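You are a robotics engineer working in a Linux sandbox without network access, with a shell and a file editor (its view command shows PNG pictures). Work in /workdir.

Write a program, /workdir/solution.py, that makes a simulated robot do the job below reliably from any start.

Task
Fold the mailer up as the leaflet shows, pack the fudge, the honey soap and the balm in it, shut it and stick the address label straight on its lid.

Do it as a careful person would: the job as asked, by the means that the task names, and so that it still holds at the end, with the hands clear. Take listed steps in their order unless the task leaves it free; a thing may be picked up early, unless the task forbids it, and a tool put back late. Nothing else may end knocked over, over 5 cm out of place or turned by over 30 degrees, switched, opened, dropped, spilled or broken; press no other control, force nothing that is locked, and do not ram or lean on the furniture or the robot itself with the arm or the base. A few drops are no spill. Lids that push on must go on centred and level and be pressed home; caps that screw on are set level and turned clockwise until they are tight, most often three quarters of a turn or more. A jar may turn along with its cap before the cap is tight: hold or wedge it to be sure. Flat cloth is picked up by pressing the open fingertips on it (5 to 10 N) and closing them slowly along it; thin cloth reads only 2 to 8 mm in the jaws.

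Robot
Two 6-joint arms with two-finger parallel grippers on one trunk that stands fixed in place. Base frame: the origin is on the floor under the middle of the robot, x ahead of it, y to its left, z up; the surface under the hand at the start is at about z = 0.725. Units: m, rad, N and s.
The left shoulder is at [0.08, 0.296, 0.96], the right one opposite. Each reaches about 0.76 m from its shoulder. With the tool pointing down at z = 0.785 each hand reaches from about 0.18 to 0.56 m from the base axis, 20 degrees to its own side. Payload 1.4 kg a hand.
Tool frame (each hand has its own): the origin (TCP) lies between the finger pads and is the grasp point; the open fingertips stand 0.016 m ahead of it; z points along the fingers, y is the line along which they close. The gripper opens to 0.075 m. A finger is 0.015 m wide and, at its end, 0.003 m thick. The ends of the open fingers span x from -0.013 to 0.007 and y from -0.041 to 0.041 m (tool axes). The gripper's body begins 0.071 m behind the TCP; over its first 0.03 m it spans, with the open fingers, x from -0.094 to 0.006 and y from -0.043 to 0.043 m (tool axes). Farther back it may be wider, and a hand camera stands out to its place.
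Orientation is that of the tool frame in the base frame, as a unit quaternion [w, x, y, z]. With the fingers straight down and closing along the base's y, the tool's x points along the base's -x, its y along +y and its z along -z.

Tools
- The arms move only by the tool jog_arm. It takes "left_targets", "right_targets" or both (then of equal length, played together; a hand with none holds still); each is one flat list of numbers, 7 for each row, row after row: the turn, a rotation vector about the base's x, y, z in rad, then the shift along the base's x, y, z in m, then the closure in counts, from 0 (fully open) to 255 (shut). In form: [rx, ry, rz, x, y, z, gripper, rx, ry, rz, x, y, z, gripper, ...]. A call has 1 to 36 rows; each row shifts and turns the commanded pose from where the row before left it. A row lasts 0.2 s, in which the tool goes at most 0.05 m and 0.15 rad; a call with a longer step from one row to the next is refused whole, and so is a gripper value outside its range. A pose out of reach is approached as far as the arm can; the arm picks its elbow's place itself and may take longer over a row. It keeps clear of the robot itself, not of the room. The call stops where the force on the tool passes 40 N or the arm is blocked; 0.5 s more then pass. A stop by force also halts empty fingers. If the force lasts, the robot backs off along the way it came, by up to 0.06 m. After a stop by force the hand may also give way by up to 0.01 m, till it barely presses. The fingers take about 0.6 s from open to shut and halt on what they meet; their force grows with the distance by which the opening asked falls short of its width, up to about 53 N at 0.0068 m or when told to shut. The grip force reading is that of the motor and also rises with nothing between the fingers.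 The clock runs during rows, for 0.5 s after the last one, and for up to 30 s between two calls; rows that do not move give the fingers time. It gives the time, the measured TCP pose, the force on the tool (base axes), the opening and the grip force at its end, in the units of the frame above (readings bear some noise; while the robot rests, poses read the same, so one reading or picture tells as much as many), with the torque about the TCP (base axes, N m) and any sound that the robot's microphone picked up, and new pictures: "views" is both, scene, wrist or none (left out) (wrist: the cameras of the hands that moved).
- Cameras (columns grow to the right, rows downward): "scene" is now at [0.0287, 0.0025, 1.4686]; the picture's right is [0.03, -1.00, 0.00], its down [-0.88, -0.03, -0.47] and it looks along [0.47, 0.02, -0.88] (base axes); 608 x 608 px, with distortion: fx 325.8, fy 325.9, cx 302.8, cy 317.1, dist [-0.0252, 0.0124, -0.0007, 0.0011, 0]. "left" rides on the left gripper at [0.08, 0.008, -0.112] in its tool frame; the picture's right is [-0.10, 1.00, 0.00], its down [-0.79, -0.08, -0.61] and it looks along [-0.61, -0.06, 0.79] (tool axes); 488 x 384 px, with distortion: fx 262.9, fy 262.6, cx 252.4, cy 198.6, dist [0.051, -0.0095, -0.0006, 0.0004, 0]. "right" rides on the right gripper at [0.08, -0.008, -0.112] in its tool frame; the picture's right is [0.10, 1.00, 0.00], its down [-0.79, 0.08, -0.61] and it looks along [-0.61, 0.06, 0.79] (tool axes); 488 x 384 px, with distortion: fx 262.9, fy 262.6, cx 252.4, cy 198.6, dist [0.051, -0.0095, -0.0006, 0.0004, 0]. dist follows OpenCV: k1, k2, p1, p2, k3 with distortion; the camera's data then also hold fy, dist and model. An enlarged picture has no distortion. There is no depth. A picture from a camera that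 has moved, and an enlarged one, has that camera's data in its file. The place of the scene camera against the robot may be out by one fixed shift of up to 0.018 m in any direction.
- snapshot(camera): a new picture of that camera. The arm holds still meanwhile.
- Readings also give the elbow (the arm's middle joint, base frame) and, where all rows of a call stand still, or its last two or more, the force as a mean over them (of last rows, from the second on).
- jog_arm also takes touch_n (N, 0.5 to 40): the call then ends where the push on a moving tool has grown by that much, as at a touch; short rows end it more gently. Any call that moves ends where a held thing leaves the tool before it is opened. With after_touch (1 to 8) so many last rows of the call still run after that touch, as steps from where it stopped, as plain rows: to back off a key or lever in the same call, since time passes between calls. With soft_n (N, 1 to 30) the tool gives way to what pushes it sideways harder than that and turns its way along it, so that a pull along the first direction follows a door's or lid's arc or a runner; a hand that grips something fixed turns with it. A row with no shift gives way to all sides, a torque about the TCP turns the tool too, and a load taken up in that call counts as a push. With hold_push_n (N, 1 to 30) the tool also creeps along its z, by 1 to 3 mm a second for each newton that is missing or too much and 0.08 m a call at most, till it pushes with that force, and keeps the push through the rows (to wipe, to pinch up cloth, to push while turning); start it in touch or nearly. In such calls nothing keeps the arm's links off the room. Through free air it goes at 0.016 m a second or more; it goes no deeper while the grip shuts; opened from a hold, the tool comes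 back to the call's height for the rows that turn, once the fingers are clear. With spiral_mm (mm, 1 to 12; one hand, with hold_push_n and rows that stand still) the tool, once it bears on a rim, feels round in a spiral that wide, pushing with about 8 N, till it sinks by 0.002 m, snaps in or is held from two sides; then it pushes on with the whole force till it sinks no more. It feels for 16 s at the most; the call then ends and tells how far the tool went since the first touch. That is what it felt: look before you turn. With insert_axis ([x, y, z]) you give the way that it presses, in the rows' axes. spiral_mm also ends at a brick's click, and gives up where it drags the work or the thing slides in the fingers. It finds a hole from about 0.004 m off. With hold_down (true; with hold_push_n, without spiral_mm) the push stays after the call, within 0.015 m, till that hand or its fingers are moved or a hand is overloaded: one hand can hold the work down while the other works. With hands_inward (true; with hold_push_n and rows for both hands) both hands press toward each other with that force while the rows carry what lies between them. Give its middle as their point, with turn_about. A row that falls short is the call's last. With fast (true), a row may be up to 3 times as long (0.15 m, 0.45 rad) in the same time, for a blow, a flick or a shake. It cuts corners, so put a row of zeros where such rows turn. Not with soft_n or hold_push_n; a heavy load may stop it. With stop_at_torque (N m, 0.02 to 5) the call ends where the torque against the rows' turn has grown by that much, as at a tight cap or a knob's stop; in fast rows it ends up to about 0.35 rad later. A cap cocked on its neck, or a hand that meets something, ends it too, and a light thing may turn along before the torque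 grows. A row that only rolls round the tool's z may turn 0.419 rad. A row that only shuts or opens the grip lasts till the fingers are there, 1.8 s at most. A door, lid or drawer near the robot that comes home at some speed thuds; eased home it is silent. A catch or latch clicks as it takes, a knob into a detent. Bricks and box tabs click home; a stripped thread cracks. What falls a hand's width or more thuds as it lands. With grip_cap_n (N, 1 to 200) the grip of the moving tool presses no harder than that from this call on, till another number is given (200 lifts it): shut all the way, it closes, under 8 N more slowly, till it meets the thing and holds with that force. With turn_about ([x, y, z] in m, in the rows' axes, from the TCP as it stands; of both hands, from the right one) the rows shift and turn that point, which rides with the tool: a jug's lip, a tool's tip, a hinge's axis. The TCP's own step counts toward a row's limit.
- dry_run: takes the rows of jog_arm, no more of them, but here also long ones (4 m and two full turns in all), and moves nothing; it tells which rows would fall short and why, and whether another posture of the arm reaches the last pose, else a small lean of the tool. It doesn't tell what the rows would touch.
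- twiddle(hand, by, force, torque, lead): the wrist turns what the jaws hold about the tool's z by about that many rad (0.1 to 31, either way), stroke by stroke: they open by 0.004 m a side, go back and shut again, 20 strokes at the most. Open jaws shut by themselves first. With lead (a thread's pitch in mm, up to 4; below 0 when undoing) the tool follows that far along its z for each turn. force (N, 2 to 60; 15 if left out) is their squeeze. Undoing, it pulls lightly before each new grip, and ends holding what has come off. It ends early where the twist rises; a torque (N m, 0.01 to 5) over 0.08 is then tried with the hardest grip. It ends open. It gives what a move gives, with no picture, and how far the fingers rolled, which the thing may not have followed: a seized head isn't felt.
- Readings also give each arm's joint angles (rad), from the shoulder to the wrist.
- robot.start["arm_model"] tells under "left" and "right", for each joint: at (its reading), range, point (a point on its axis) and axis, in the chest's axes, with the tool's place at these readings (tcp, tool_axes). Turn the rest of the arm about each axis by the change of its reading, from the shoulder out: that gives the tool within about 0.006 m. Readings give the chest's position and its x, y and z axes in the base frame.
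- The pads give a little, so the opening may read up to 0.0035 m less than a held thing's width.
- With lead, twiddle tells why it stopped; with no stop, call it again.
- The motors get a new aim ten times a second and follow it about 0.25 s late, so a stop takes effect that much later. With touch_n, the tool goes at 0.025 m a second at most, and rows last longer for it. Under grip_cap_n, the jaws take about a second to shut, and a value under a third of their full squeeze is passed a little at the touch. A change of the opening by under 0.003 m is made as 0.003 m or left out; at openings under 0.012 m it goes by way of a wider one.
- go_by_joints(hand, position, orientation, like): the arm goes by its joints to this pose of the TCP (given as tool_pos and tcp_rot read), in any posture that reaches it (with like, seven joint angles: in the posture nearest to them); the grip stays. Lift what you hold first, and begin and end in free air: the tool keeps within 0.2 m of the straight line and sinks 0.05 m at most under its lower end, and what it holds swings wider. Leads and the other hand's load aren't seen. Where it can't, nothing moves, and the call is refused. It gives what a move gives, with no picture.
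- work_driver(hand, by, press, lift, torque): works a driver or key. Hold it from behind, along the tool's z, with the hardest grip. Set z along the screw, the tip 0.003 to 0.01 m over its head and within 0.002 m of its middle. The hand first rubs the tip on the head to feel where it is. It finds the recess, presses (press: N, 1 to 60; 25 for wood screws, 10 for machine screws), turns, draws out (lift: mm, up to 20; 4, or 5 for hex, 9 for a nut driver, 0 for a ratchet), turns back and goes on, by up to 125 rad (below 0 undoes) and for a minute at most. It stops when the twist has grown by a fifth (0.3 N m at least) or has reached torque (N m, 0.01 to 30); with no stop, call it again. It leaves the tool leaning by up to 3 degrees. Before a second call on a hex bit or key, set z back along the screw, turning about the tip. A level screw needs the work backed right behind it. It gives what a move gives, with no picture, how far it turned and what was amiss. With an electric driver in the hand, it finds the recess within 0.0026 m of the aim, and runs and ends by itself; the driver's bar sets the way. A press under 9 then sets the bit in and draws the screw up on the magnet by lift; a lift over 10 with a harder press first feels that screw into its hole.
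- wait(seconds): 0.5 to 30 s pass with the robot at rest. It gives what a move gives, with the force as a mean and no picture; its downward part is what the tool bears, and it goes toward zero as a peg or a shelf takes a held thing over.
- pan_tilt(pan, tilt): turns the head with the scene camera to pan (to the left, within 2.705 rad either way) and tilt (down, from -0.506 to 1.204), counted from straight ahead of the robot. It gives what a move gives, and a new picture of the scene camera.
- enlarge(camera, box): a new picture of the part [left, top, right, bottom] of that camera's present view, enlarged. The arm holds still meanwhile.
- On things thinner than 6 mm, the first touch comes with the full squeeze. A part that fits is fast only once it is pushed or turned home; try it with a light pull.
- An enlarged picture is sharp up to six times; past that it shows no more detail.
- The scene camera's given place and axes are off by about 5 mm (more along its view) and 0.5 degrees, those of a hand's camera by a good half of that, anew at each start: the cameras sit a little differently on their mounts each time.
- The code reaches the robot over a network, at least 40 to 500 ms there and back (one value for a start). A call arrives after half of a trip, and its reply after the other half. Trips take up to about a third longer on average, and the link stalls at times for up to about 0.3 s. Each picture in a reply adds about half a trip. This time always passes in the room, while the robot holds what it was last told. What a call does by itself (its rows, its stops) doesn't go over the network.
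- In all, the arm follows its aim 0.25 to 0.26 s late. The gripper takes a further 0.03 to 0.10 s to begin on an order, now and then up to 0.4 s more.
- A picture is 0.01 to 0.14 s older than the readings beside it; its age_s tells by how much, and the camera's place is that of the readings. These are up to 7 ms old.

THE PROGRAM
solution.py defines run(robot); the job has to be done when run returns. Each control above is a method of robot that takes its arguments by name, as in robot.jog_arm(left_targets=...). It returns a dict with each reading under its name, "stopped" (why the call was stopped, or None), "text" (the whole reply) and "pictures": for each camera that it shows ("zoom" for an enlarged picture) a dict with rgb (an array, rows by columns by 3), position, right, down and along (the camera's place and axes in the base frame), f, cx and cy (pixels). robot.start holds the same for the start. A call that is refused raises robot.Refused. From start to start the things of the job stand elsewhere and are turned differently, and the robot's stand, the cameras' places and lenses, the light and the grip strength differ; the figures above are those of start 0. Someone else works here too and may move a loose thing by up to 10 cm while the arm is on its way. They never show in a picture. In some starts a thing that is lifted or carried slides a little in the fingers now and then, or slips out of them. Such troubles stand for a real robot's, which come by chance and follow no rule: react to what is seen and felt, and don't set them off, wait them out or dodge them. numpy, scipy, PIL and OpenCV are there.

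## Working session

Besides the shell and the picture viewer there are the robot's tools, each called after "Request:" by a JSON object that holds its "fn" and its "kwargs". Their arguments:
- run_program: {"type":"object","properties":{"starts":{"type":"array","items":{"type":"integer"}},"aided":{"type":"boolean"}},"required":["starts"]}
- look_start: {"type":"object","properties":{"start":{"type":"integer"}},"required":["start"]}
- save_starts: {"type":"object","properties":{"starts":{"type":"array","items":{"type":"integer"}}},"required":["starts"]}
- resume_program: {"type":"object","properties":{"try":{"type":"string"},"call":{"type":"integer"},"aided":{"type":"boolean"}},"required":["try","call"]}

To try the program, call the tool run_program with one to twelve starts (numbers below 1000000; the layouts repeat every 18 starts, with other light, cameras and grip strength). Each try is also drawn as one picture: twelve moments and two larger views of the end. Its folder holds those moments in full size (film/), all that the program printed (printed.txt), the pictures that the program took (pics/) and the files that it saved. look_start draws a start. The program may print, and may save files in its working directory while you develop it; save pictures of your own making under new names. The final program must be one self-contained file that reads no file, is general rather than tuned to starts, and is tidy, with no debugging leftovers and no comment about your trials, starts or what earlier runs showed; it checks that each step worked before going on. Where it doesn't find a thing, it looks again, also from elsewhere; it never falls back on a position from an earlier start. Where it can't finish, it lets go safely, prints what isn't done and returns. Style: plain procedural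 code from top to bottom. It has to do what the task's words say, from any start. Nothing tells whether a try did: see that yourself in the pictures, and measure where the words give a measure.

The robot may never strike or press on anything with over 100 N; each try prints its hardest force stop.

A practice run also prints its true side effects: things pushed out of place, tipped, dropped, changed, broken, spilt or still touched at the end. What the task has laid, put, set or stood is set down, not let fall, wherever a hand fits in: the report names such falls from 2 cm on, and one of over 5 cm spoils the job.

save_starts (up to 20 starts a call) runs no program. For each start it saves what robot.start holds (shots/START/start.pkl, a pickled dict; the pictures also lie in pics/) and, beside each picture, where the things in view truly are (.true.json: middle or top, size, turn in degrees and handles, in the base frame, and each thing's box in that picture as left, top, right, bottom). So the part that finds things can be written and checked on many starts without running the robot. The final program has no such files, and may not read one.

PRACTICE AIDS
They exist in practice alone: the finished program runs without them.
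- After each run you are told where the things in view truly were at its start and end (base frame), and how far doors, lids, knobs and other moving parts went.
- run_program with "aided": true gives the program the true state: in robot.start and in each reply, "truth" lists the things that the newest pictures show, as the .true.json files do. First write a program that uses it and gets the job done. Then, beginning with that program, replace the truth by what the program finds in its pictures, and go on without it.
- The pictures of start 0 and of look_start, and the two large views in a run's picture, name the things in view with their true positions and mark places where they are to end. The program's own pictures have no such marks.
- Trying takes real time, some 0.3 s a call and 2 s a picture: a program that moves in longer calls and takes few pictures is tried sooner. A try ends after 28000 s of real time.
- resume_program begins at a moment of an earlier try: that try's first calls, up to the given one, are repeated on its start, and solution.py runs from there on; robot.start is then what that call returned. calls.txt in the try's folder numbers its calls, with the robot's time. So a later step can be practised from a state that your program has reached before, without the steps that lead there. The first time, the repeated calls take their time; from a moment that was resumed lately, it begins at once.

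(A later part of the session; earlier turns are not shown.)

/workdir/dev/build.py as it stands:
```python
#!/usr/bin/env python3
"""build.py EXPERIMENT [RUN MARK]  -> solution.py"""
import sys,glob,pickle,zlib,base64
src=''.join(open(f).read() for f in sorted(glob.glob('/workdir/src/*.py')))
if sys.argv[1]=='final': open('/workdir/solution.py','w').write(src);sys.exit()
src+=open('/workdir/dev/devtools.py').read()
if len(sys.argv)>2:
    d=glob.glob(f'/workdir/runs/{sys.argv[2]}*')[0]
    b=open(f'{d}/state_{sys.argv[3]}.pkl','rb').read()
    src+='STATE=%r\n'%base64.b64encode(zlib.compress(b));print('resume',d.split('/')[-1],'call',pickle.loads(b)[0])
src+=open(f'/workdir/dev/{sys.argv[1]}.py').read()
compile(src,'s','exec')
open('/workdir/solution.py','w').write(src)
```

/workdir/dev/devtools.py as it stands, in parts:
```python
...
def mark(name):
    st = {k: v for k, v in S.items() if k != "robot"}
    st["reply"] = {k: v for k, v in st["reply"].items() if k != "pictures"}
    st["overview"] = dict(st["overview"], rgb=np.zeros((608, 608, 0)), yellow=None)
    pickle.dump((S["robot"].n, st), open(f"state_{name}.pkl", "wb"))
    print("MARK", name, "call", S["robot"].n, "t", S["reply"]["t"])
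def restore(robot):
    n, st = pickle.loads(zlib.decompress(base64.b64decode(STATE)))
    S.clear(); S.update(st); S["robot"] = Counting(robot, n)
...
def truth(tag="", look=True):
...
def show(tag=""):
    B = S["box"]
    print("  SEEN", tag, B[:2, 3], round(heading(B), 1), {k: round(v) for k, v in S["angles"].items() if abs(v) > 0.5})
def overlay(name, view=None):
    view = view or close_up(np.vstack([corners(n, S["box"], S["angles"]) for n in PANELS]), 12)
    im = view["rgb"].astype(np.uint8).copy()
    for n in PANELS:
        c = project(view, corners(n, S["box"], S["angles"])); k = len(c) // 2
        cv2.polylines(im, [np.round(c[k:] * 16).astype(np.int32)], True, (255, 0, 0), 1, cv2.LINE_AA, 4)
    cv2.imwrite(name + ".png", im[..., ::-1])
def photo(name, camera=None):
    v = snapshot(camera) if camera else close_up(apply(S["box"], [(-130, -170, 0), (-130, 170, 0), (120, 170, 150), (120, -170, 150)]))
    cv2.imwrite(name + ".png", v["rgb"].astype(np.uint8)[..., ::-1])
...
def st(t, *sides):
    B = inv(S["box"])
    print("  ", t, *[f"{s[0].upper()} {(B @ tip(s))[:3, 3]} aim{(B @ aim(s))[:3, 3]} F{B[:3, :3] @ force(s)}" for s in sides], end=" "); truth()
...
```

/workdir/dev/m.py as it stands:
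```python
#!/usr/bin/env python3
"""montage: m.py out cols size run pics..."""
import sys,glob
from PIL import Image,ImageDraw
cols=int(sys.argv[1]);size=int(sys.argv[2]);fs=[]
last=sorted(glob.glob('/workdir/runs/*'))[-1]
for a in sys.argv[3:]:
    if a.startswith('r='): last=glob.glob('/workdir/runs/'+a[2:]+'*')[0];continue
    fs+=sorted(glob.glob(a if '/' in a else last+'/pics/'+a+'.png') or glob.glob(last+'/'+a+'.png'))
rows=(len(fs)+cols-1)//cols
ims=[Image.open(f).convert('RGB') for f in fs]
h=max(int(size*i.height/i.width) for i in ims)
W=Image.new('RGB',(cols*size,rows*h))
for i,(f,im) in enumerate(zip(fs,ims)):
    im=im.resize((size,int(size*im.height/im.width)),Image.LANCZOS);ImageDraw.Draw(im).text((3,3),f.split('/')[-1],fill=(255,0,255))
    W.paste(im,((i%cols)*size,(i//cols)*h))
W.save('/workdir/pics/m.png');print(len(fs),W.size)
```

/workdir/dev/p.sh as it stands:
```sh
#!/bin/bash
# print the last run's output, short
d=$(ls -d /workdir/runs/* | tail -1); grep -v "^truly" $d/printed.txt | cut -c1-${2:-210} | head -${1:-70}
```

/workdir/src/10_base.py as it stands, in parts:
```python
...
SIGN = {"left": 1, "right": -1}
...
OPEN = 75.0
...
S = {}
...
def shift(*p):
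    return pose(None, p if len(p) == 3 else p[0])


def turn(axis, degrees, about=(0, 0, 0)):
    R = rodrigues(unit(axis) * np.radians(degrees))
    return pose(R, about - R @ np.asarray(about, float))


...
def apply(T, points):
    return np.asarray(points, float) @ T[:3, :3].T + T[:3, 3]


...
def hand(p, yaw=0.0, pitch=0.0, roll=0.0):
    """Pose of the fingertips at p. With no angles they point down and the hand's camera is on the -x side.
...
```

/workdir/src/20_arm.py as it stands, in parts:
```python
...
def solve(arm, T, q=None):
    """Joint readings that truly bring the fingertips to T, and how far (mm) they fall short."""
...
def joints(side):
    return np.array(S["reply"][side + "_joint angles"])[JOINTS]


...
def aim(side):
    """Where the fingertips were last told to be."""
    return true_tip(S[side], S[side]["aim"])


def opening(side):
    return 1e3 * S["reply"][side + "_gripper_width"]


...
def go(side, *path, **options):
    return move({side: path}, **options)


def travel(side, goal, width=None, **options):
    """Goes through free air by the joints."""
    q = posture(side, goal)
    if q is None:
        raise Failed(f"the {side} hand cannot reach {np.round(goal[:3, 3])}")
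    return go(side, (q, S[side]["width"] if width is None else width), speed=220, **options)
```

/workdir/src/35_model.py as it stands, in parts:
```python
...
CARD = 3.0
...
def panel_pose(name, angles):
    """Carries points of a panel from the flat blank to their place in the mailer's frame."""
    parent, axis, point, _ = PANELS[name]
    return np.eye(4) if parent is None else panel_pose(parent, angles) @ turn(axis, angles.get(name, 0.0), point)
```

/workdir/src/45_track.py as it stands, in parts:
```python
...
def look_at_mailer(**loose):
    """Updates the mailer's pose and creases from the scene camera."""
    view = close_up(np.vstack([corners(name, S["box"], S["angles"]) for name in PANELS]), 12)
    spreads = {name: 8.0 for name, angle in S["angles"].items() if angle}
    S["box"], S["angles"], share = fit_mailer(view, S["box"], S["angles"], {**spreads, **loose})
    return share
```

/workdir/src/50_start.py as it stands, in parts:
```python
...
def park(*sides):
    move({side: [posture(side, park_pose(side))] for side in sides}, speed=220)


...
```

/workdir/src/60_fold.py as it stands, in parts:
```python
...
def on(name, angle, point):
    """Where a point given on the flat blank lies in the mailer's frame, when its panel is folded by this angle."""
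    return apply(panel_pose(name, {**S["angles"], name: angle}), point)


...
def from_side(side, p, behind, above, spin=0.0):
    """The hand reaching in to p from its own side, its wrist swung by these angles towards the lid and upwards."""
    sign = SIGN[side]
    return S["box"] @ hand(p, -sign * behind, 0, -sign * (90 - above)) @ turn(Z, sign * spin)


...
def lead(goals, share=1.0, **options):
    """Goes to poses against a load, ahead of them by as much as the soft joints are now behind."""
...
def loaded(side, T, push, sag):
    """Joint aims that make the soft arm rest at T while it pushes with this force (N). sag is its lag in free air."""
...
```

Request:
{"fn": "resume_program", "kwargs": {"try": "046_start0", "call": 252, "aided": true}}

```text
start 0: the program ran to its end; ended at 416 s after 62 calls; force stops 0; side effects: none; picture: runs/049_start0/film.png
truly, at the start (base frame, m): mailer middle [0.406, -0.031, 0.726], turned -90.0 degrees; fudge middle [0.55, 0.192, 0.734], turned 158.0 degrees; mailer inside top [0.41, -0.031, 0.728], turned -90.0 degrees; honey soap middle [0.38, 0.367, 0.734], turned -55.0 degrees; balm middle [0.502, 0.295, 0.734], turned 175.0 degrees; address label middle [0.464, -0.336, 0.8], turned -123.0 degrees; mailer left inner wall middle [0.405, 0.164, 0.726], turned to 0.0 degrees (shut 90.0, open 0.0); mailer left wall top middle [0.405, 0.129, 0.726], turned to 0.0 degrees (shut 90.0, open 0.0); mailer left outer wall middle [0.406, 0.094, 0.726], turned to -0.0 degrees (shut 90.0, open 0.0); label feeder middle [0.498, -0.358, 0.762], turned -123.0 degrees; mailer left front ear middle [0.319, 0.084, 0.726], turned to -0.0 degrees (shut 90.0, open 0.0); mailer left back ear middle [0.492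, 0.085, 0.726], turned to 0.0 degrees (shut 90.0, open 0.0); mailer left lid wing middle [0.58, 0.075, 0.726], turned to 0.0 degrees (shut 90.0, open 0.0); mailer front wall middle [0.318, -0.031, 0.726], turned to 0.0 degrees (shut 90.0, open 0.0); mailer right inner wall middle [0.406, -0.225, 0.726], turned to 0.0 degrees (shut 90.0, open 0.0); mailer back wall middle [0.494, -0.03, 0.726], turned to -0.0 degrees (shut 90.0, open 0.0)
truly, at the end (base frame, m): mailer middle [0.398, 0.015, 0.726], turned -86.0 degrees; fudge middle [0.441, 0.343, 0.734], turned -106.0 degrees; mailer inside top [0.402, 0.015, 0.728], turned -86.0 degrees; honey soap middle [0.379, 0.367, 0.734], turned -55.0 degrees; balm middle [0.501, 0.289, 0.734], turned 175.0 degrees; address label middle [0.464, -0.336, 0.8], turned -123.0 degrees; label feeder middle [0.498, -0.358, 0.762], turned -123.0 degrees; mailer left inner wall middle [0.385, 0.209, 0.727], turned to -0.0 degrees (shut 90.0, open 0.0); mailer left wall top middle [0.388, 0.175, 0.727], turned to 0.4 degrees (shut 90.0, open 0.0); mailer right inner wall middle [0.411, -0.179, 0.727], turned to -0.0 degrees (shut 90.0, open 0.0); mailer left outer wall middle [0.39, 0.14, 0.727], turned to 0.0 degrees (shut 90.0, open 0.0); mailer left front ear middle [0.351, 0.105, 0.762], turned to 83.8 degrees (shut 90.0, open 0.0); mailer right wall top middle [0.408, -0.144, 0.727], turned to 0.2 degrees (shut 90.0, open 0.0); mailer right front ear middle [0.34, -0.104, 0.755], turned to -0.9 degrees (shut 90.0, open 0.0)
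truly, parts that move: mailer left inner wall turns from 90 (shut) to 0 (open) degrees: 0 at the start, 0 to 0 on the way, -0 at the end; mailer left wall top turns from 90 (shut) to 0 (open) degrees: 0 at the start, 0 to 0.4 on the way, 0.4 at the end; mailer left outer wall turns from 90 (shut) to 0 (open) degrees: -0 at the start, -0 to 0.1 on the way, 0 at the end; mailer left front ear turns from 90 (shut) to 0 (open) degrees: -0 at the start, -1 to 143.9 on the way, 83.8 at the end; mailer left back ear turns from 90 (shut) to 0 (open) degrees: 0 at the start, -9.9 to 150.1 on the way, 87.4 at the end; mailer left lid wing turns from 90 (shut) to 0 (open) degrees: 0 at the start, 0 to 17.5 on the way, 17.4 at the end; mailer front wall turns from 90 (shut) to 0 (open) degrees: 0 at the start, 0 to 92.7 on the way, 74.2 at the end; mailer right inner wall turns from 90 (shut) to 0 (open) degrees: 0 at the start, 0 to 0 on the way, -0 at the end
],-86,0 B=71 F=80 Lbe=-10 Lfe=134 Rbe=-10 Rfe=-1
   150 L [-33.2  59.4  34.3] aim[-28.2  53.6  44.3] F[0.7 1.4 0. ] T 279  box[398, 15, 726],-86,0 B=71 F=75 Lbe=-10 Lfe=144 Rbe=-10 Rfe=-1
   held L [-32.4  59.1  34.7] aim[-28.2  53.6  44.3] F[ 0.9  1.3 -0.3] T 281  box[398, 15, 726],-86,0 B=71 F=75 Lbe=-10 Lfe=144 Rbe=-10 Rfe=-1
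   free L [-31.8 114.   93.7] aim[-24.1 108.4 104.9] F[-0.9 -1.4 -2.9] R [-16.4 -29.2   0.9] aim[-39.8 -42.2 -15.7] F[ 1.2  0.7 18.3] T 284  box[398, 15, 726],-86,0 B=71 F=74 Lbe=-10 Lfe=84 Rbe=-10 Rfe=-1
MARK lfe call 284 t 385.6
0.6036697247706422
  SEEN  [419.   13.6] 3.6 {'left wing': 19, 'back': 72, 'lid': -27, 'front': 84, 'left front ear': 88}
   over L [ 97.3 150.6  75. ] aim[104.9 144.9  86.6] F[-4.3  0.3  2.2] T 287  box[398, 15, 726],-86,0 B=71 F=74 Lbe=-10 Lfe=84 Lw=18 Rbe=-10 Rfe=-1
   at L [ 96.1 119.    7.7] aim[104.9 114.9  16.6] F[-1.2  0.2  1.3] T 289  box[398, 15, 726],-86,0 B=71 F=74 Lbe=-10 Lw=18 Rbe=-10 Rfe=-1
   10 L [ 72.5 133.3  26.6] aim[ 81.3 128.3  37.3] F[ 3.5  0.3 -2.4] T 291  box[398, 15, 726],-86,0 B=75 F=74 Lbe=7 Lfe=84 Lw=18 Rfe=-1
   40 L [ 47.8 126.6  36.3] aim[ 53.3 119.   46.8] F[ 4.   0.4 -3.2] T 293  box[398, 15, 726],-86,0 B=79 F=74 Lbe=33 Lfe=84 Lw=17 Rfe=-1
   70 L [ 30.6 108.4  40. ] aim[ 36.4 100.3  51.4] F[ 3.4  1.2 -3.4] T 295  box[398, 15, 726],-86,0 B=80 F=74 Lbe=67 Lfe=84 Lw=17 Rfe=-1
   95 L [23.2 88.9 42.8] aim[32.7 82.2 54. ] F[-0.3  1.4 -2.9] T 297  box[398, 15, 726],-86,0 B=78 F=74 Lbe=100 Lfe=84 Lw=17 Rfe=-1
   120 L [30.1 70.5 43.8] aim[40.2 65.6 53.1] F[-2.2  0.8 -0.9] T 299  box[398, 15, 726],-86,0 B=69 F=74 Lbe=124 Lfe=84 Lw=17 Rbe=-10 Rfe=-1
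   135 L [35.  63.4 39.5] aim[46.1 59.2 48.9] F[-3.9  2.3  2.1] T 301  box[398, 15, 726],-86,0 B=67 F=74 Lbe=135 Lfe=84 Lw=17 Rbe=-10 Rfe=-1
   150 L [44.7 55.9 37.8] aim[53.8 53.1 46.8] F[-2.5  2.   0.1] T 303  box[398, 15, 726],-86,0 B=64 F=74 Lbe=150 Lfe=84 Lw=17 L=-26 Rfe=-1
   held L [44.8 56.2 37.5] aim[53.8 53.1 46.8] F[-2.3  0.6  1.3] T 305  box[398, 15, 726],-86,0 B=64 F=74 Lbe=150 Lfe=84 Lw=17 L=-26 Rfe=-1
   free L [ 23.2 113.3  98.9] aim[ 31.5 108.1 110.8] F[ 0.8 -1.3 -2.4] R [-16.5 -28.8   1. ] aim[-39.6 -42.1 -15.7] F[ 1.3  0.9 18. ] T 308  box[398, 15, 726],-86,0 B=64 F=74 Lbe=87 Lfe=84 Lw=17 Rbe=-10 Rfe=-1
0.8113553113553114
  SEEN  [419.   13.6] 3.6 {'left wing': 19, 'back': 65, 'lid': -27, 'front': 85, 'left front ear': 88, 'left back ear': 91}
T 313  box[398, 15, 726],-86,0 Lfe=84 Rfe=-1
MARK lears call 314 t 414.4
```

```bash
cd /workdir
cp dev/x8.py dev/keep_ears.py
cat > dev/x10.py <<'EOF'
def handle_pose(side, angle=90.0):
    return turn(Y, angle - 90, (-56.5, 0, CARD / 2)) @ hand((-56.5, SIGN[side] * 40, 25), -SIGN[side] * 90, 25)
def take_handle(side):
    G = S["box"] @ handle_pose(side, S["angles"]["front"])
    travel(side, shift(0, 0, 40) @ G @ shift(0, 0, -45), 36.0)
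    go(side, G @ shift(0, 0, -45), G, speed=100, settle=1)
    lead({side: G}, settle=1); st("around", side)
    S[side]["sag"] = S[side]["aim"] - joints(side)
    go(side, 0.0, settle=3); st("gripped", side); print(opening(side), S["reply"][side + "_gripper_force"])
    S["angles"]["front"] = 90.0
def press_handle(side, load, tilt=0.0):
    lift = turn(X, -SIGN[side] * tilt, (0, SIGN[side] * 93, 0))
    return loaded(side, S["box"] @ lift @ handle_pose(side), -load * Z, S[side]["sag"])
def span(side, upper, lower, u=-10.0, pitch=10.0):
    """The hand with one inner fingertip at each of two points (v, w)."""
    sign = SIGN[side]
    d = np.subtract(upper, lower); v, w = np.add(upper, lower) / 2
    above = np.degrees(np.arctan2(-d[0], d[1]))
    return S["box"] @ shift(u, sign * v, w) @ turn(X, -sign * (90 - above)) @ hand((0, 0, 0), 0, pitch), min(OPEN, np.linalg.norm(d))
def run(robot):
    restore(robot)
    s, o = "left", "right"
    S["angles"]["front"] = 76
    take_handle(o)
    go(o, press_handle(o, 0), speed=40, settle=1); st("upright", o)
    go(o, press_handle(o, 12), speed=40, settle=1); st("pressed", o); photo("a")
    mark("handle")
    # nudge the back wall
    def nudge(th, v=74, back=5): return from_side(s, on("back", th, (105, v, -back)), 10, 20)
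    travel(s, shift(0, 0, 30) @ nudge(58, 170), 0.0); 
    go(s, nudge(58, 150), nudge(58), speed=100, settle=1); st("behind", s)
    for th in (78, 90, 93): lead({s: nudge(th)}, settle=1); st(th, s, o)
    go(s, nudge(72), nudge(72, 170), speed=100); st("nudged", s)
    mark("nudged")
    go(o, press_handle(o, 0, 7), speed=40, settle=1); st("tilted", o)
    def under(r, th, el): return from_side(s, (-15, 93.4 + r * np.cos(np.radians(th)), 1.5 + r * np.sin(np.radians(th))), -8, el)
    go(s, shift(0, 0, 100) @ aim(s)); travel(s, shift(0, 0, 70) @ under(155, 3, 33))
    go(s, under(155, 3, 33), speed=100, settle=1); lead({s: under(112, 3.5, 33)}, settle=1); st("under", s); photo("b")
    go(o, press_handle(o, 14), speed=40, settle=1); st("lowered", s, o)
    mark("under")
    for th, el in ((15, 28), (30, 22), (45, 17), (60, 15), (72, 15)):
        lead({s: under(112, th, el)}); st(th, s, o)
    photo("c")
    mark("raised")
EOF
python3 dev/build.py x10 049 lears
```

```text
resume 049_start0 call 314
```

Request:
{"fn": "resume_program", "kwargs": {"try": "049_start0", "call": 314, "aided": true}}

```text
start 0: the program ran to its end; ended at 458 s after 43 calls; force stops 0; side effects: gift front is still touched; gift left inner is still touched; hp fudge was dropped, not set down; fudge was let fall 15 cm into its place; picture: runs/050_start0/film.png
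truly, at the start (base frame, m): mailer middle [0.406, -0.031, 0.726], turned -90.0 degrees; fudge middle [0.55, 0.192, 0.734], turned 158.0 degrees; mailer inside top [0.41, -0.031, 0.728], turned -90.0 degrees; honey soap middle [0.38, 0.367, 0.734], turned -55.0 degrees; balm middle [0.502, 0.295, 0.734], turned 175.0 degrees; address label middle [0.464, -0.336, 0.8], turned -123.0 degrees; mailer left inner wall middle [0.405, 0.164, 0.726], turned to 0.0 degrees (shut 90.0, open 0.0); mailer left wall top middle [0.405, 0.129, 0.726], turned to 0.0 degrees (shut 90.0, open 0.0); mailer left outer wall middle [0.406, 0.094, 0.726], turned to -0.0 degrees (shut 90.0, open 0.0); label feeder middle [0.498, -0.358, 0.762], turned -123.0 degrees; mailer left front ear middle [0.319, 0.084, 0.726], turned to -0.0 degrees (shut 90.0, open 0.0); mailer left back ear middle [0.492, 0.085, 0.726], turned to 0.0 degrees (shut 90.0, open 0.0); mailer left lid wing middle [0.58, 0.075, 0.726], turned to 0.0 degrees (shut 90.0, open 0.0); mailer front wall middle [0.318, -0.031, 0.726], turned to 0.0 degrees (shut 90.0, open 0.0); mailer right inner wall middle [0.406, -0.225, 0.726], turned to 0.0 degrees (shut 90.0, open 0.0); mailer back wall middle [0.494, -0.03, 0.726], turned to -0.0 degrees (shut 90.0, open 0.0)
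truly, at the end (base frame, m): mailer middle [0.395, 0.007, 0.727], turned -87.0 degrees; fudge middle [0.455, 0.325, 0.734], turned -99.0 degrees; mailer inside top [0.399, 0.007, 0.728], turned -87.0 degrees; honey soap middle [0.389, 0.321, 0.734], turned -54.0 degrees; balm middle [0.498, 0.275, 0.734], turned 176.0 degrees; address label middle [0.464, -0.336, 0.8], turned -123.0 degrees; mailer left inner wall middle [0.389, 0.132, 0.821], turned to 6.6 degrees (shut 90.0, open 0.0); mailer front wall middle [0.339, 0.005, 0.758], turned to 90.7 degrees (shut 90.0, open 0.0); mailer left wall top middle [0.39, 0.126, 0.788], turned to 7.4 degrees (shut 90.0, open 0.0); mailer right front ear middle [0.344, -0.11, 0.757], turned to -0.9 degrees (shut 90.0, open 0.0); mailer left outer wall middle [0.39, 0.113, 0.756], turned to 66.6 degrees (shut 90.0, open 0.0); mailer left front ear middle [0.36, 0.096, 0.756], turned to 88.2 degrees (shut 90.0, open 0.0); mailer right outer wall middle [0.4, -0.118, 0.727], turned to 0.8 degrees (shut 90.0, open 0.0); mailer left back ear middle [0.427, 0.1, 0.76], turned to 87.3 degrees (shut 90.0, open 0.0); mailer left lid wing middle [0.482, 0.115, 0.838], turned to 17.4 degrees (shut 90.0, open 0.0); mailer back wall middle [0.456, 0.01, 0.758], turned to 81.4 degrees (shut 90.0, open 0.0)
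truly, parts that move: mailer left inner wall turns from 90 (shut) to 0 (open) degrees: 0 at the start, 0 to 7.5 on the way, 6.6 at the end; mailer left wall top turns from 90 (shut) to 0 (open) degrees: 0 at the start, 0 to 8.7 on the way, 7.4 at the end; mailer left outer wall turns from 90 (shut) to 0 (open) degrees: -0 at the start, -0 to 66.6 on the way, 66.6 at the end; mailer left front ear turns from 90 (shut) to 0 (open) degrees: -0 at the start, -1 to 143.9 on the way, 88.2 at the end; mailer left back ear turns from 90 (shut) to 0 (open) degrees: 0 at the start, -9.9 to 150.1 on the way, 87.3 at the end; mailer left lid wing turns from 90 (shut) to 0 (open) degrees: 0 at the start, 0 to 17.5 on the way, 17.4 at the end; mailer front wall turns from 90 (shut) to 0 (open) degrees: 0 at the start, 0 to 92.7 on the way, 90.7 at the end; mailer right inner wall turns from 90 (shut) to 0 (open) degrees: 0 at the start, 0 to 0 on the way, -0 at the end
 -2.6] T 328  box[399, 14, 726],-87,0 B=66 F=90 Lbe=87 Lfe=84 Lw=17 L=-26 Rfe=-1
   78 L [74.7 73.3 48.9] aim[81.4 67.2 60.4] F[ 4.1  1.  -1.9] R [-58.3 -39.5  26. ] aim[-77.7 -54.5  13.9] F[-0.2 -0.4  5.7] T 330  box[399, 14, 727],-87,0 B=80 F=90 Lbe=87 Lfe=84 Lw=17 L=-26 Rfe=-1
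   90 L [63.7 73.7 50.6] aim[69.5 68.  61.2] F[ 5.3  1.  -2.6] R [-58.2 -39.5  26. ] aim[-77.7 -54.5  13.9] F[0.7 0.4 6.8] T 332  box[399, 14, 727],-87,0 B=92 F=90 Lbe=87 Lfe=84 Lw=17 L=-26 Rfe=-1
   93 L [61.1 72.5 51.3] aim[66.3 68.3 60.7] F[ 4.9  0.4 -1.3] R [-58.6 -39.5  25.9] aim[-77.7 -54.5  13.9] F[-0.  -0.5  7.5] T 334  box[398, 15, 727],-87,1 B=92 F=91 Lbe=87 Lfe=84 Lw=17 L=-26 Rfe=-1
   nudged L [ 71.2 173.2  37.8] aim[ 77.7 170.   45.6] F[-4.8 -1.7  2.5] T 336  box[398, 15, 726],-87,0 B=82 F=90 Lbe=87 Lw=17 Rfe=-1
MARK nudged call 336 t 439.8
   tilted R [-56.3 -42.4  33.8] aim[-69.4 -45.5  26.4] F[2.2 2.9 4.3] T 338  box[400, 13, 738],-87,5 B=82 F=90 Lbe=87 Lw=17 Rfe=-1 Ro=3 Rt=3
   under L [-12.9 205.2   5.8] aim[ -7.3 202.5   8.8] F[0.9 2.7 5.5] T 343  box[400, 13, 738],-87,5 B=82 F=90 Lfe=84 Rbe=-10 Rfe=-1 Ro=3 Rt=3
   lowered L [-12.9 205.3   5.6] aim[ -7.3 202.5   8.8] F[1.6 2.8 5.3] R [-63.3 -45.3  25.5] aim[-79.1 -56.4  12.9] F[ 1.  -4.6  9.8] T 346  box[395, 7, 727],-87,0 B=82 F=91 Lfe=84 Li=4 Lo=6 Lt=4 Rbe=-10 Rfe=-1 Ro=1 Rt=1
MARK under call 346 t 450.3
   15 L [-17.8 204.4  20.3] aim[-11.4 198.3  32.7] F[ 0.6  0.7 -2.8] R [-63.3 -45.3  25.5] aim[-79.1 -56.4  12.9] F[ 1.7 -3.4 10.6] T 348  box[395, 7, 727],-87,0 B=82 F=91 Lfe=84 Li=5 Lo=10 Lt=6 Rbe=-10 Rfe=-1 Ro=1 Rt=1
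   30 L [-18.9 191.7  56.3] aim[-11.1 184.   69.8] F[-1.6 -0.8 -1.6] R [-63.1 -45.6  25.4] aim[-79.1 -56.4  12.9] F[ 0.7 -3.7 10. ] T 350  box[395, 7, 726],-87,0 B=82 F=91 Lbe=87 Lfe=84 Li=7 Lo=23 Lt=8 Rfe=-1 Ro=1 Rt=1
   45 L [-17.9 171.6  82.5] aim[-10.1 164.5  95.8] F[ 0.7  2.9 -3. ] R [-63.1 -45.6  25.4] aim[-79.1 -56.4  12.9] F[ 0.9 -3.9 10.3] T 352  box[395, 7, 726],-87,0 B=81 F=91 Lbe=87 Lfe=86 Li=8 Lo=39 Lt=9 Rfe=-1 Ro=1 Rt=1
   60 L [-16.4 148.  104.4] aim[ -9.4 141.5 116.4] F[-0.6  0.  -0.2] R [-63.  -45.8  25.4] aim[-79.1 -56.4  12.9] F[ 1.4 -3.7 10.5] T 354  box[395, 7, 726],-87,0 B=81 F=91 Lbe=87 Lfe=87 Li=7 Lw=17 Lo=55 Lt=8 Rfe=-1 Ro=1
   72 L [-16.6 126.  112.8] aim[ -8.3 120.7 122.1] F[ 2.2  1.9 -2.5] R [-63.  -45.8  25.4] aim[-79.1 -56.4  12.9] F[ 0.8 -2.6 10. ] T 356  box[395, 7, 726],-87,0 B=81 F=91 Lbe=87 Lfe=88 Li=7 Lw=17 Lo=67 Lt=7 Rfe=-1 Ro=1
MARK raised call 357 t 457.4
```

```bash
cd /workdir && dev/p.sh 40 230; python3 dev/m.py 3 600 a.png b.png c.png
```

```text
   around R [-58.5 -38.6  26.8] aim[-70.6 -42.   18.7] F[-1.2 -0.1  1.5] T 318  box[398, 15, 726],-86,0 B=65 F=74 Lbe=87 Lfe=84 Rbe=-10 Rfe=-1
   gripped R [-59.5 -38.4  25.7] aim[-70.6 -42.   18.7] F[-0.4 -1.   1.2] T 320  box[403, 15, 727],-87,0 B=65 F=76 Lbe=87 Lfe=84 Rbe=-10 Rfe=-1
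2.1 53.4
   upright R [-56.8 -37.9  26.9] aim[-69.5 -42.8  20.1] F[-2.6 -1.3  0.7] T 322  box[400, 15, 727],-87,0 B=65 F=89 Lbe=87 Lfe=84 Rbe=-10 Rfe=-1
   pressed R [-58.1 -39.4  26. ] aim[-77.7 -54.5  13.9] F[1.3 0.4 5.5] T 324  box[399, 14, 726],-87,0 B=66 F=90 Lbe=87 Lfe=84 Rbe=-10 Rfe=-1
MARK handle call 325 t 428.0
   behind L [78.4 80.7 27.1] aim[87.7 74.  39.2] F[ 4.   0.2 -2.6] T 328  box[399, 14, 726],-87,0 B=66 F=90 Lbe=87 Lfe=84 Lw=17 L=-26 Rfe=-1
   78 L [74.7 73.3 48.9] aim[81.4 67.2 60.4] F[ 4.1  1.  -1.9] R [-58.3 -39.5  26. ] aim[-77.7 -54.5  13.9] F[-0.2 -0.4  5.7] T 330  box[399, 14, 727],-87,0 B=80 F=90 Lbe=87 Lfe=84 Lw=17 L=-26 Rfe=-1
   90 L [63.7 73.7 50.6] aim[69.5 68.  61.2] F[ 5.3  1.  -2.6] R [-58.2 -39.5  26. ] aim[-77.7 -54.5  13.9] F[0.7 0.4 6.8] T 332  box[399, 14, 727],-87,0 B=92 F=90 Lbe=87 Lfe=84 Lw=17 L=-26 Rfe=-1
   93 L [61.1 72.5 51.3] aim[66.3 68.3 60.7] F[ 4.9  0.4 -1.3] R [-58.6 -39.5  25.9] aim[-77.7 -54.5  13.9] F[-0.  -0.5  7.5] T 334  box[398, 15, 727],-87,1 B=92 F=91 Lbe=87 Lfe=84 Lw=17 L=-26 Rfe=-1
   nudged L [ 71.2 173.2  37.8] aim[ 77.7 170.   45.6] F[-4.8 -1.7  2.5] T 336  box[398, 15, 726],-87,0 B=82 F=90 Lbe=87 Lw=17 Rfe=-1
MARK nudged call 336 t 439.8
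   tilted R [-56.3 -42.4  33.8] aim[-69.4 -45.5  26.4] F[2.2 2.9 4.3] T 338  box[400, 13, 738],-87,5 B=82 F=90 Lbe=87 Lw=17 Rfe=-1 Ro=3 Rt=3
   under L [-12.9 205.2   5.8] aim[ -7.3 202.5   8.8] F[0.9 2.7 5.5] T 343  box[400, 13, 738],-87,5 B=82 F=90 Lfe=84 Rbe=-10 Rfe=-1 Ro=3 Rt=3
   lowered L [-12.9 205.3   5.6] aim[ -7.3 202.5   8.8] F[1.6 2.8 5.3] R [-63.3 -45.3  25.5] aim[-79.1 -56.4  12.9] F[ 1.  -4.6  9.8] T 346  box[395, 7, 727],-87,0 B=82 F=91 Lfe=84 Li=4 Lo=6 Lt=4 Rbe=-10 Rfe=-1 Ro=1 Rt=1
MARK under call 346 t 450.3
   15 L [-17.8 204.4  20.3] aim[-11.4 198.3  32.7] F[ 0.6  0.7 -2.8] R [-63.3 -45.3  25.5] aim[-79.1 -56.4  12.9] F[ 1.7 -3.4 10.6] T 348  box[395, 7, 727],-87,0 B=82 F=91 Lfe=84 Li=5 Lo=10 Lt=6 Rbe=-10 Rfe=-1 Ro=1 Rt=1
   30 L [-18.9 191.7  56.3] aim[-11.1 184.   69.8] F[-1.6 -0.8 -1.6] R [-63.1 -45.6  25.4] aim[-79.1 -56.4  12.9] F[ 0.7 -3.7 10. ] T 350  box[395, 7, 726],-87,0 B=82 F=91 Lbe=87 Lfe=84 Li=7 Lo=23 Lt=8 Rfe=-1 Ro=1 Rt=1
   45 L [-17.9 171.6  82.5] aim[-10.1 164.5  95.8] F[ 0.7  2.9 -3. ] R [-63.1 -45.6  25.4] aim[-79.1 -56.4  12.9] F[ 0.9 -3.9 10.3] T 352  box[395, 7, 726],-87,0 B=81 F=91 Lbe=87 Lfe=86 Li=8 Lo=39 Lt=9 Rfe=-1 Ro=1 Rt=1
   60 L [-16.4 148.  104.4] aim[ -9.4 141.5 116.4] F[-0.6  0.  -0.2] R [-63.  -45.8  25.4] aim[-79.1 -56.4  12.9] F[ 1.4 -3.7 10.5] T 354  box[395, 7, 726],-87,0 B=81 F=91 Lbe=87 Lfe=87 Li=7 Lw=17 Lo=55 Lt=8 Rfe=-1 Ro=1
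   72 L [-16.6 126.  112.8] aim[ -8.3 120.7 122.1] F[ 2.2  1.9 -2.5] R [-63.  -45.8  25.4] aim[-79.1 -56.4  12.9] F[ 0.8 -2.6 10. ] T 356  box[395, 7, 726],-87,0 B=81 F=91 Lbe=87 Lfe=88 Li=7 Lw=17 Lo=67 Lt=7 Rfe=-1 Ro=1
MARK raised call 357 t 457.4Traceback (most recent call last):
  File "/workdir/dev/m.py", line 12, in <module>
    h=max(int(size*i.height/i.width) for i in ims)
ValueError: max() iterable argument is empty
```

```bash
cd /workdir && cat dev/m.py dev/p.sh; ls runs/050_start0 runs/050_start0/* | head -40
```

```text
#!/usr/bin/env python3
"""montage: m.py out cols size run pics..."""
import sys,glob
from PIL import Image,ImageDraw
cols=int(sys.argv[1]);size=int(sys.argv[2]);fs=[]
last=sorted(glob.glob('/workdir/runs/*'))[-1]
for a in sys.argv[3:]:
    if a.startswith('r='): last=glob.glob('/workdir/runs/'+a[2:]+'*')[0];continue
    fs+=sorted(glob.glob(a if '/' in a else last+'/pics/'+a+'.png') or glob.glob(last+'/'+a+'.png'))
rows=(len(fs)+cols-1)//cols
ims=[Image.open(f).convert('RGB') for f in fs]
h=max(int(size*i.height/i.width) for i in ims)
W=Image.new('RGB',(cols*size,rows*h))
for i,(f,im) in enumerate(zip(fs,ims)):
    im=im.resize((size,int(size*im.height/im.width)),Image.LANCZOS);ImageDraw.Draw(im).text((3,3),f.split('/')[-1],fill=(255,0,255))
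    W.paste(im,((i%cols)*size,(i//cols)*h))
W.save('/workdir/pics/m.png');print(len(fs),W.size)
#!/bin/bash
# print the last run's output, short
d=$(ls -d /workdir/runs/* | tail -1); grep -v "^truly" $d/printed.txt | cut -c1-${2:-210} | head -${1:-70}
runs/050_start0/a.png
runs/050_start0/b.png
runs/050_start0/c.png
runs/050_start0/calls.txt
runs/050_start0/film.png
runs/050_start0/printed.txt
runs/050_start0/solution.py
runs/050_start0/state_handle.pkl
runs/050_start0/state_nudged.pkl
runs/050_start0/state_raised.pkl
runs/050_start0/state_under.pkl

runs/050_start0:
a.png
b.png
c.png
calls.txt
film
film.png
pics
printed.txt
solution.py
state_handle.pkl
state_nudged.pkl
state_raised.pkl
state_under.pkl

runs/050_start0/film:
00_349s.png
01_368s.png
02_368s.png
03_388s.png
04_388s.png
05_410s.png
06_410s.png
07_431s.png
08_431s.png
09_455s.png
10_455s.png
11_458s.png
```

```bash
cd /workdir && python3 dev/m.py 3 520 a b c
```

```text
3 (1560, 520)
```

View /workdir/pics/m.png

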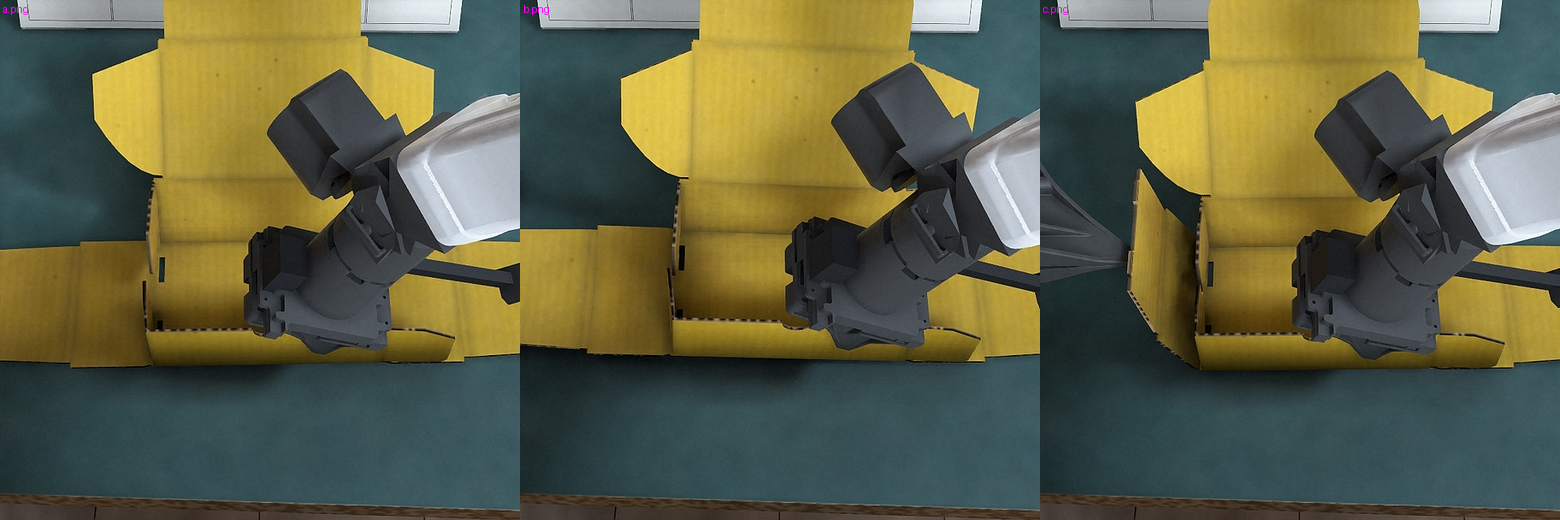

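```bash
cd /workdir && python3 - <<'EOF'
s=open('dev/x10.py').read()
head=s[:s.index('def run(robot)')]
open('dev/x11.py','w').write(head+'''
def run(robot):
    restore(robot)
    s, o = "left", "right"
    S["angles"].update({"back": 81, "left outer": 67, "left top": 7, "left inner": 7})
    print(look_at_mailer()); show(); overlay("ov")
    def grip(outer, top, inner, r, low, press=0.0):
        a = {"left outer": outer, "left top": top, "left inner": inner}
        up = apply(panel_pose("left inner", a), (0, 163.1 + r, -0.5))[1:]
        lo = apply(panel_pose("left outer", a), (0, 93.4 + low, -0.5))[1:]
        return span(s, up, lo)
    for k, args in enumerate(((72, 8, 8, 44, 38), (88, 20, 16, 44, 38), (92, 32, 28, 44, 35), (92, 47, 43, 44, 33), (92, 62, 58, 44, 30), (92, 72, 68, 44, 28), (92, 80, 78, 44, 25), (91, 86, 86, 44, 24), (90, 90, 90, 44, 22))):
        T, w = grip(*args)
        if k == 0: T = T @ turn(X, 0)
        q, short = solve(S[s], T, joints(s)); print("   w", round(w), "short", round(short))
        go(s, (q + S[s]["aim"] - joints(s), w), speed=60, settle=1); st(args[:3], s, o)
        if k in (1, 3, 5, 7): photo("p%d" % k)
        if k in (1, 6): mark("roll%d" % k)
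    go(s, 0.0, grip_cap_n=20, settle=4); st("squeezed", s); print(opening(s))
    go(s, 30.0, settle=2); st("opened", s)
    go(s, shift(0, 0, 90) @ aim(s), grip_cap_n=200); park(s); truth(); photo("p9"); mark("left")
''')
EOF
python3 dev/build.py x11 050 raised
```

```text
resume 050_start0 call 357
```

Request:
{"fn": "resume_program", "kwargs": {"try": "050_start0", "call": 357, "aided": true}}

```text
start 0: the program ran to its end; ended at 484 s after 32 calls; force stops 1, the hardest at 46 N; side effects: gift front is still touched; hp fudge was dropped, not set down; fudge was let fall 15 cm into its place; picture: runs/051_start0/film.png
truly, at the start (base frame, m): mailer middle [0.406, -0.031, 0.726], turned -90.0 degrees; fudge middle [0.55, 0.192, 0.734], turned 158.0 degrees; mailer inside top [0.41, -0.031, 0.728], turned -90.0 degrees; honey soap middle [0.38, 0.367, 0.734], turned -55.0 degrees; balm middle [0.502, 0.295, 0.734], turned 175.0 degrees; address label middle [0.464, -0.336, 0.8], turned -123.0 degrees; mailer left inner wall middle [0.405, 0.164, 0.726], turned to 0.0 degrees (shut 90.0, open 0.0); mailer left wall top middle [0.405, 0.129, 0.726], turned to 0.0 degrees (shut 90.0, open 0.0); mailer left outer wall middle [0.406, 0.094, 0.726], turned to -0.0 degrees (shut 90.0, open 0.0); label feeder middle [0.498, -0.358, 0.762], turned -123.0 degrees; mailer left front ear middle [0.319, 0.084, 0.726], turned to -0.0 degrees (shut 90.0, open 0.0); mailer left back ear middle [0.492, 0.085, 0.726], turned to 0.0 degrees (shut 90.0, open 0.0); mailer left lid wing middle [0.58, 0.075, 0.726], turned to 0.0 degrees (shut 90.0, open 0.0); mailer front wall middle [0.318, -0.031, 0.726], turned to 0.0 degrees (shut 90.0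, open 0.0); mailer right inner wall middle [0.406, -0.225, 0.726], turned to 0.0 degrees (shut 90.0, open 0.0); mailer back wall middle [0.494, -0.03, 0.726], turned to -0.0 degrees (shut 90.0, open 0.0)
truly, at the end (base frame, m): mailer middle [0.395, 0.006, 0.727], turned -88.0 degrees; fudge middle [0.455, 0.325, 0.734], turned -99.0 degrees; mailer inside top [0.399, 0.006, 0.728], turned -88.0 degrees; honey soap middle [0.389, 0.321, 0.734], turned -54.0 degrees; balm middle [0.498, 0.275, 0.734], turned 176.0 degrees; address label middle [0.464, -0.336, 0.8], turned -123.0 degrees; mailer front wall middle [0.339, 0.003, 0.758], turned to 91.0 degrees (shut 90.0, open 0.0); mailer right front ear middle [0.343, -0.112, 0.757], turned to -0.9 degrees (shut 90.0, open 0.0); mailer right outer wall middle [0.399, -0.119, 0.727], turned to 0.6 degrees (shut 90.0, open 0.0); mailer back wall middle [0.456, 0.008, 0.758], turned to 81.4 degrees (shut 90.0, open 0.0); mailer right wall top middle [0.401, -0.154, 0.727], turned to 1.2 degrees (shut 90.0, open 0.0); mailer left front ear middle [0.36, 0.095, 0.757], turned to 87.5 degrees (shut 90.0, open 0.0); mailer left inner wall middle [0.391, 0.109, 0.796], turned to 62.7 degrees (shut 90.0, open 0.0); mailer right inner wall middle [0.402, -0.188, 0.728], turned to 0.0 degrees (shut 90.0, open 0.0); mailer left back ear middle [0.427, 0.098, 0.761], turned to 87.4 degrees (shut 90.0, open 0.0); mailer left outer wall middle [0.39, 0.118, 0.752], turned to 51.3 degrees (shut 90.0, open 0.0)
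truly, parts that move: mailer left inner wall turns from 90 (shut) to 0 (open) degrees: 0 at the start, 0 to 111.6 on the way, 62.7 at the end; mailer left wall top turns from 90 (shut) to 0 (open) degrees: 0 at the start, 0 to 78.7 on the way, 42.6 at the end; mailer left outer wall turns from 90 (shut) to 0 (open) degrees: -0 at the start, -0 to 90.6 on the way, 51.3 at the end; mailer left front ear turns from 90 (shut) to 0 (open) degrees: -0 at the start, -0 to 94 on the way, 87.5 at the end; mailer left back ear turns from 90 (shut) to 0 (open) degrees: 0 at the start, 0 to 93.3 on the way, 87.4 at the end; mailer left lid wing turns from 90 (shut) to 0 (open) degrees: 0 at the start, 0 to 17.4 on the way, 17.4 at the end; mailer front wall turns from 90 (shut) to 0 (open) degrees: 0 at the start, 0 to 91 on the way, 91 at the end; mailer right inner wall turns from 90 (shut) to 0 (open) degrees: 0 at the start, 0 to 0 on the way, 0 at the end

   (92, 32, 28) L [-8.6 72.1 64.2] aim[-15.2  70.   71.9] F[ 0.5  3.1 -2.3] R [-58.4 -37.9  26.1] aim[-74.8 -48.6  12.9] F[ 0.4 -2.7  4.1] T 366  box[395, 5, 726],-88,0 B=80 F=91 Lbe=90 Lfe=90 Li=13 Lw=17 Lo=90 Lt=50 Rfe=-1 Ro=1
   w 63 short 0
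   (92, 47, 43) L [-11.4  67.3  53.4] aim[-18.2  65.8  60. ] F[ 1.4  3.5 -0.9] R [-58.9 -38.2  26. ] aim[-74.8 -48.6  12.9] F[ 0.6 -2.7  3. ] T 368  box[395, 5, 726],-88,0 B=81 F=91 Lbe=91 Lfe=90 Li=32 Lw=17 Lo=90 Lt=59 Rfe=-1 Ro=1
   w 50 short 0
   (92, 62, 58) L [-12.6  69.3  40.7] aim[-17.8  69.1  44.8] F[-1.8  2.9  4.1] R [-58.4 -38.1  26.7] aim[-74.8 -48.6  12.9] F[-0.4 -2.4  3.2] T 371  box[395, 4, 726],-88,0 B=82 F=91 Lbe=93 Lfe=90 Li=46 Lw=17 Lo=90 Lt=73 Rfe=-1 Ro=1
   w 39 short 0
   (92, 72, 68) L [-12.4  74.7  31.3] aim[-15.5  75.3  35.2] F[-3.   3.6  4. ] R [-58.4 -38.1  26.7] aim[-74.8 -48.6  12.9] F[-0.2 -2.8  3.9] T 373  box[395, 4, 726],-88,0 B=82 F=91 Lbe=93 Lfe=90 Li=64 Lw=17 Lo=90 Lt=78 Rfe=-1 Ro=1
   w 27 short 0
   (92, 80, 78) L [-12.9  81.7  26.8] aim[-13.3  81.8  29.4] F[-2.1  2.   3.9] R [-58.4 -38.1  26.7] aim[-74.8 -48.6  12.9] F[-0.2 -3.   3. ] T 376  box[395, 4, 726],-88,0 B=82 F=91 Lbe=92 Lfe=90 Li=81 Lw=17 Lo=90 Lt=79 Rfe=-1 Ro=1
MARK roll6 call 376 t 471.8
   w 17 short 0
   [SHORT] 377 left  row 2 (row 2: the arm would meet the other arm; short by 0.002 m and 0.087 rad)
   (91, 86, 86) L [-12.7  86.   25.2] aim[-12.7  86.   25.2] F[-3.4  8.   5. ] R [-58.4 -38.1  26.7] aim[-74.8 -48.6  12.9] F[ 0.2 -3.   4.2] T 378  box[395, 4, 726],-88,0 B=83 F=91 Lbe=93 Lfe=94 Li=94 Lw=17 Lo=91 Lt=75 Rfe=-1 Ro=1
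   w 11 short 0
   [stop] 380 stopped in row 2 (left hand): the held thing left the tool; the commanded pose is now the measured one
   [SHORT] 380 left  row 1 (row 1: the arm would meet the other arm; short by 0.003 m and 0.07 rad)
   (90, 90, 90) L [-12.4  90.5  26.5] aim[-12.4  90.5  26.5] F[0.2 1.6 0. ] R [-58.4 -39.   26.6] aim[-74.8 -48.6  12.9] F[ 0.2 -0.9  1. ] T 381  box[395, 4, 727],-88,0 B=82 F=91 Lbe=90 Lfe=90 Li=111 Lw=17 Lo=90 Lt=69 Rfe=-1
   squeezed L [-12.8  89.8  26.8] aim[-12.4  90.5  26.5] F[3.4 0.9 2.7] T 383  box[395, 4, 726],-88,0 B=82 F=91 Lbe=90 Lfe=90 Li=112 Lw=17 Lo=90 Lt=68 Rfe=-1
12.200000000000001
   opened L [-12.5  88.6  26.4] aim[-12.4  90.5  26.5] F[ 0.9 -0.6  2.6] T 385  box[395, 4, 727],-88,0 B=82 F=91 Lbe=89 Lfe=90 Li=100 Lw=17 Lo=89 Lt=66 Rfe=-1
T 388  box[395, 6, 727],-88,0 B=81 F=91 Lbe=87 Lfe=88 Li=63 Rbe=-10 Rfe=-1 Rt=1
MARK left call 389 t 483.4
```

```bash
cd /workdir && dev/p.sh 14 260; python3 dev/m.py 3 520 ov p1 p3 p5 p7 p9
```

```text
0.7614879649890591
  SEEN  [416.    4.5] 2.7 {'left wing': 16, 'back': 83, 'lid': -29, 'front': 92, 'left front ear': 88, 'left back ear': 91, 'left outer': 67, 'left top': 8, 'left inner': 8}
   w 75 short 224
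   [stop] 360 stopped in row 8 (left hand): the force on the tool passed its limit at 46 N (the readings are from after the stop); the commanded pose is now the mea
   (72, 8, 8) L [-24.4 126.8  70.2] aim[-24.4 126.8  70.2] F[0.4 1.1 1.5] R [-58.4 -36.6  26.3] aim[-74.8 -48.6  12.9] F[-0.6 -0.8  2.1] T 361  box[395, 7, 727],-87,0 B=81 F=91 Lbe=87 Lfe=88 Li=3 Lw=17 Lo=73 Lt=3 Rfe=-1 Ro=1
   w 74 short 0
   (88, 20, 16) L [-6.2 85.1 68. ] aim[-10.   83.6  73.9] F[ 0.7  3.3 -3.4] R [-58.5 -36.6  26.3] aim[-74.8 -48.6  12.9] F[-1.5 -2.4  3.7] T 363  box[395, 7, 726],-88,0 B=80 F=91 Lbe=90 Lfe=90 Li=13 Lw=17 Lo=90 Lt=24 Rfe=-1 Ro=1
MARK roll1 call 364 t 463.1
   w 72 short 0
   (92, 32, 28) L [-8.6 72.1 64.2] aim[-15.2  70.   71.9] F[ 0.5  3.1 -2.3] R [-58.4 -37.9  26.1] aim[-74.8 -48.6  12.9] F[ 0.4 -2.7  4.1] T 366  box[395, 5, 726],-88,0 B=80 F=91 Lbe=90 Lfe=90 Li=13 Lw=17 Lo=90 Lt=50 Rfe=-1 Ro=1
   w 63 short 0
   (92, 47, 43) L [-11.4  67.3  53.4] aim[-18.2  65.8  60. ] F[ 1.4  3.5 -0.9] R [-58.9 -38.2  26. ] aim[-74.8 -48.6  12.9] F[ 0.6 -2.7  3. ] T 368  box[395, 5, 726],-88,0 B=81 F=91 Lbe=91 Lfe=90 Li=32 Lw=17 Lo=90 Lt=59 Rfe=-1 Ro=1
   w 50 short 0
   (92, 62, 58) L [-12.6  69.3  40.7] aim[-17.8  69.1  44.8] F[-1.8  2.9  4.1] R [-58.4 -38.1  26.7] aim[-74.8 -48.6  12.9] F[-0.4 -2.4  3.2] T 371  box[395, 4, 726],-88,0 B=82 F=91 Lbe=93 Lfe=90 Li=46 Lw=17 Lo=90 Lt=73 Rfe=-1 Ro=1
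6 (1560, 1040)
```

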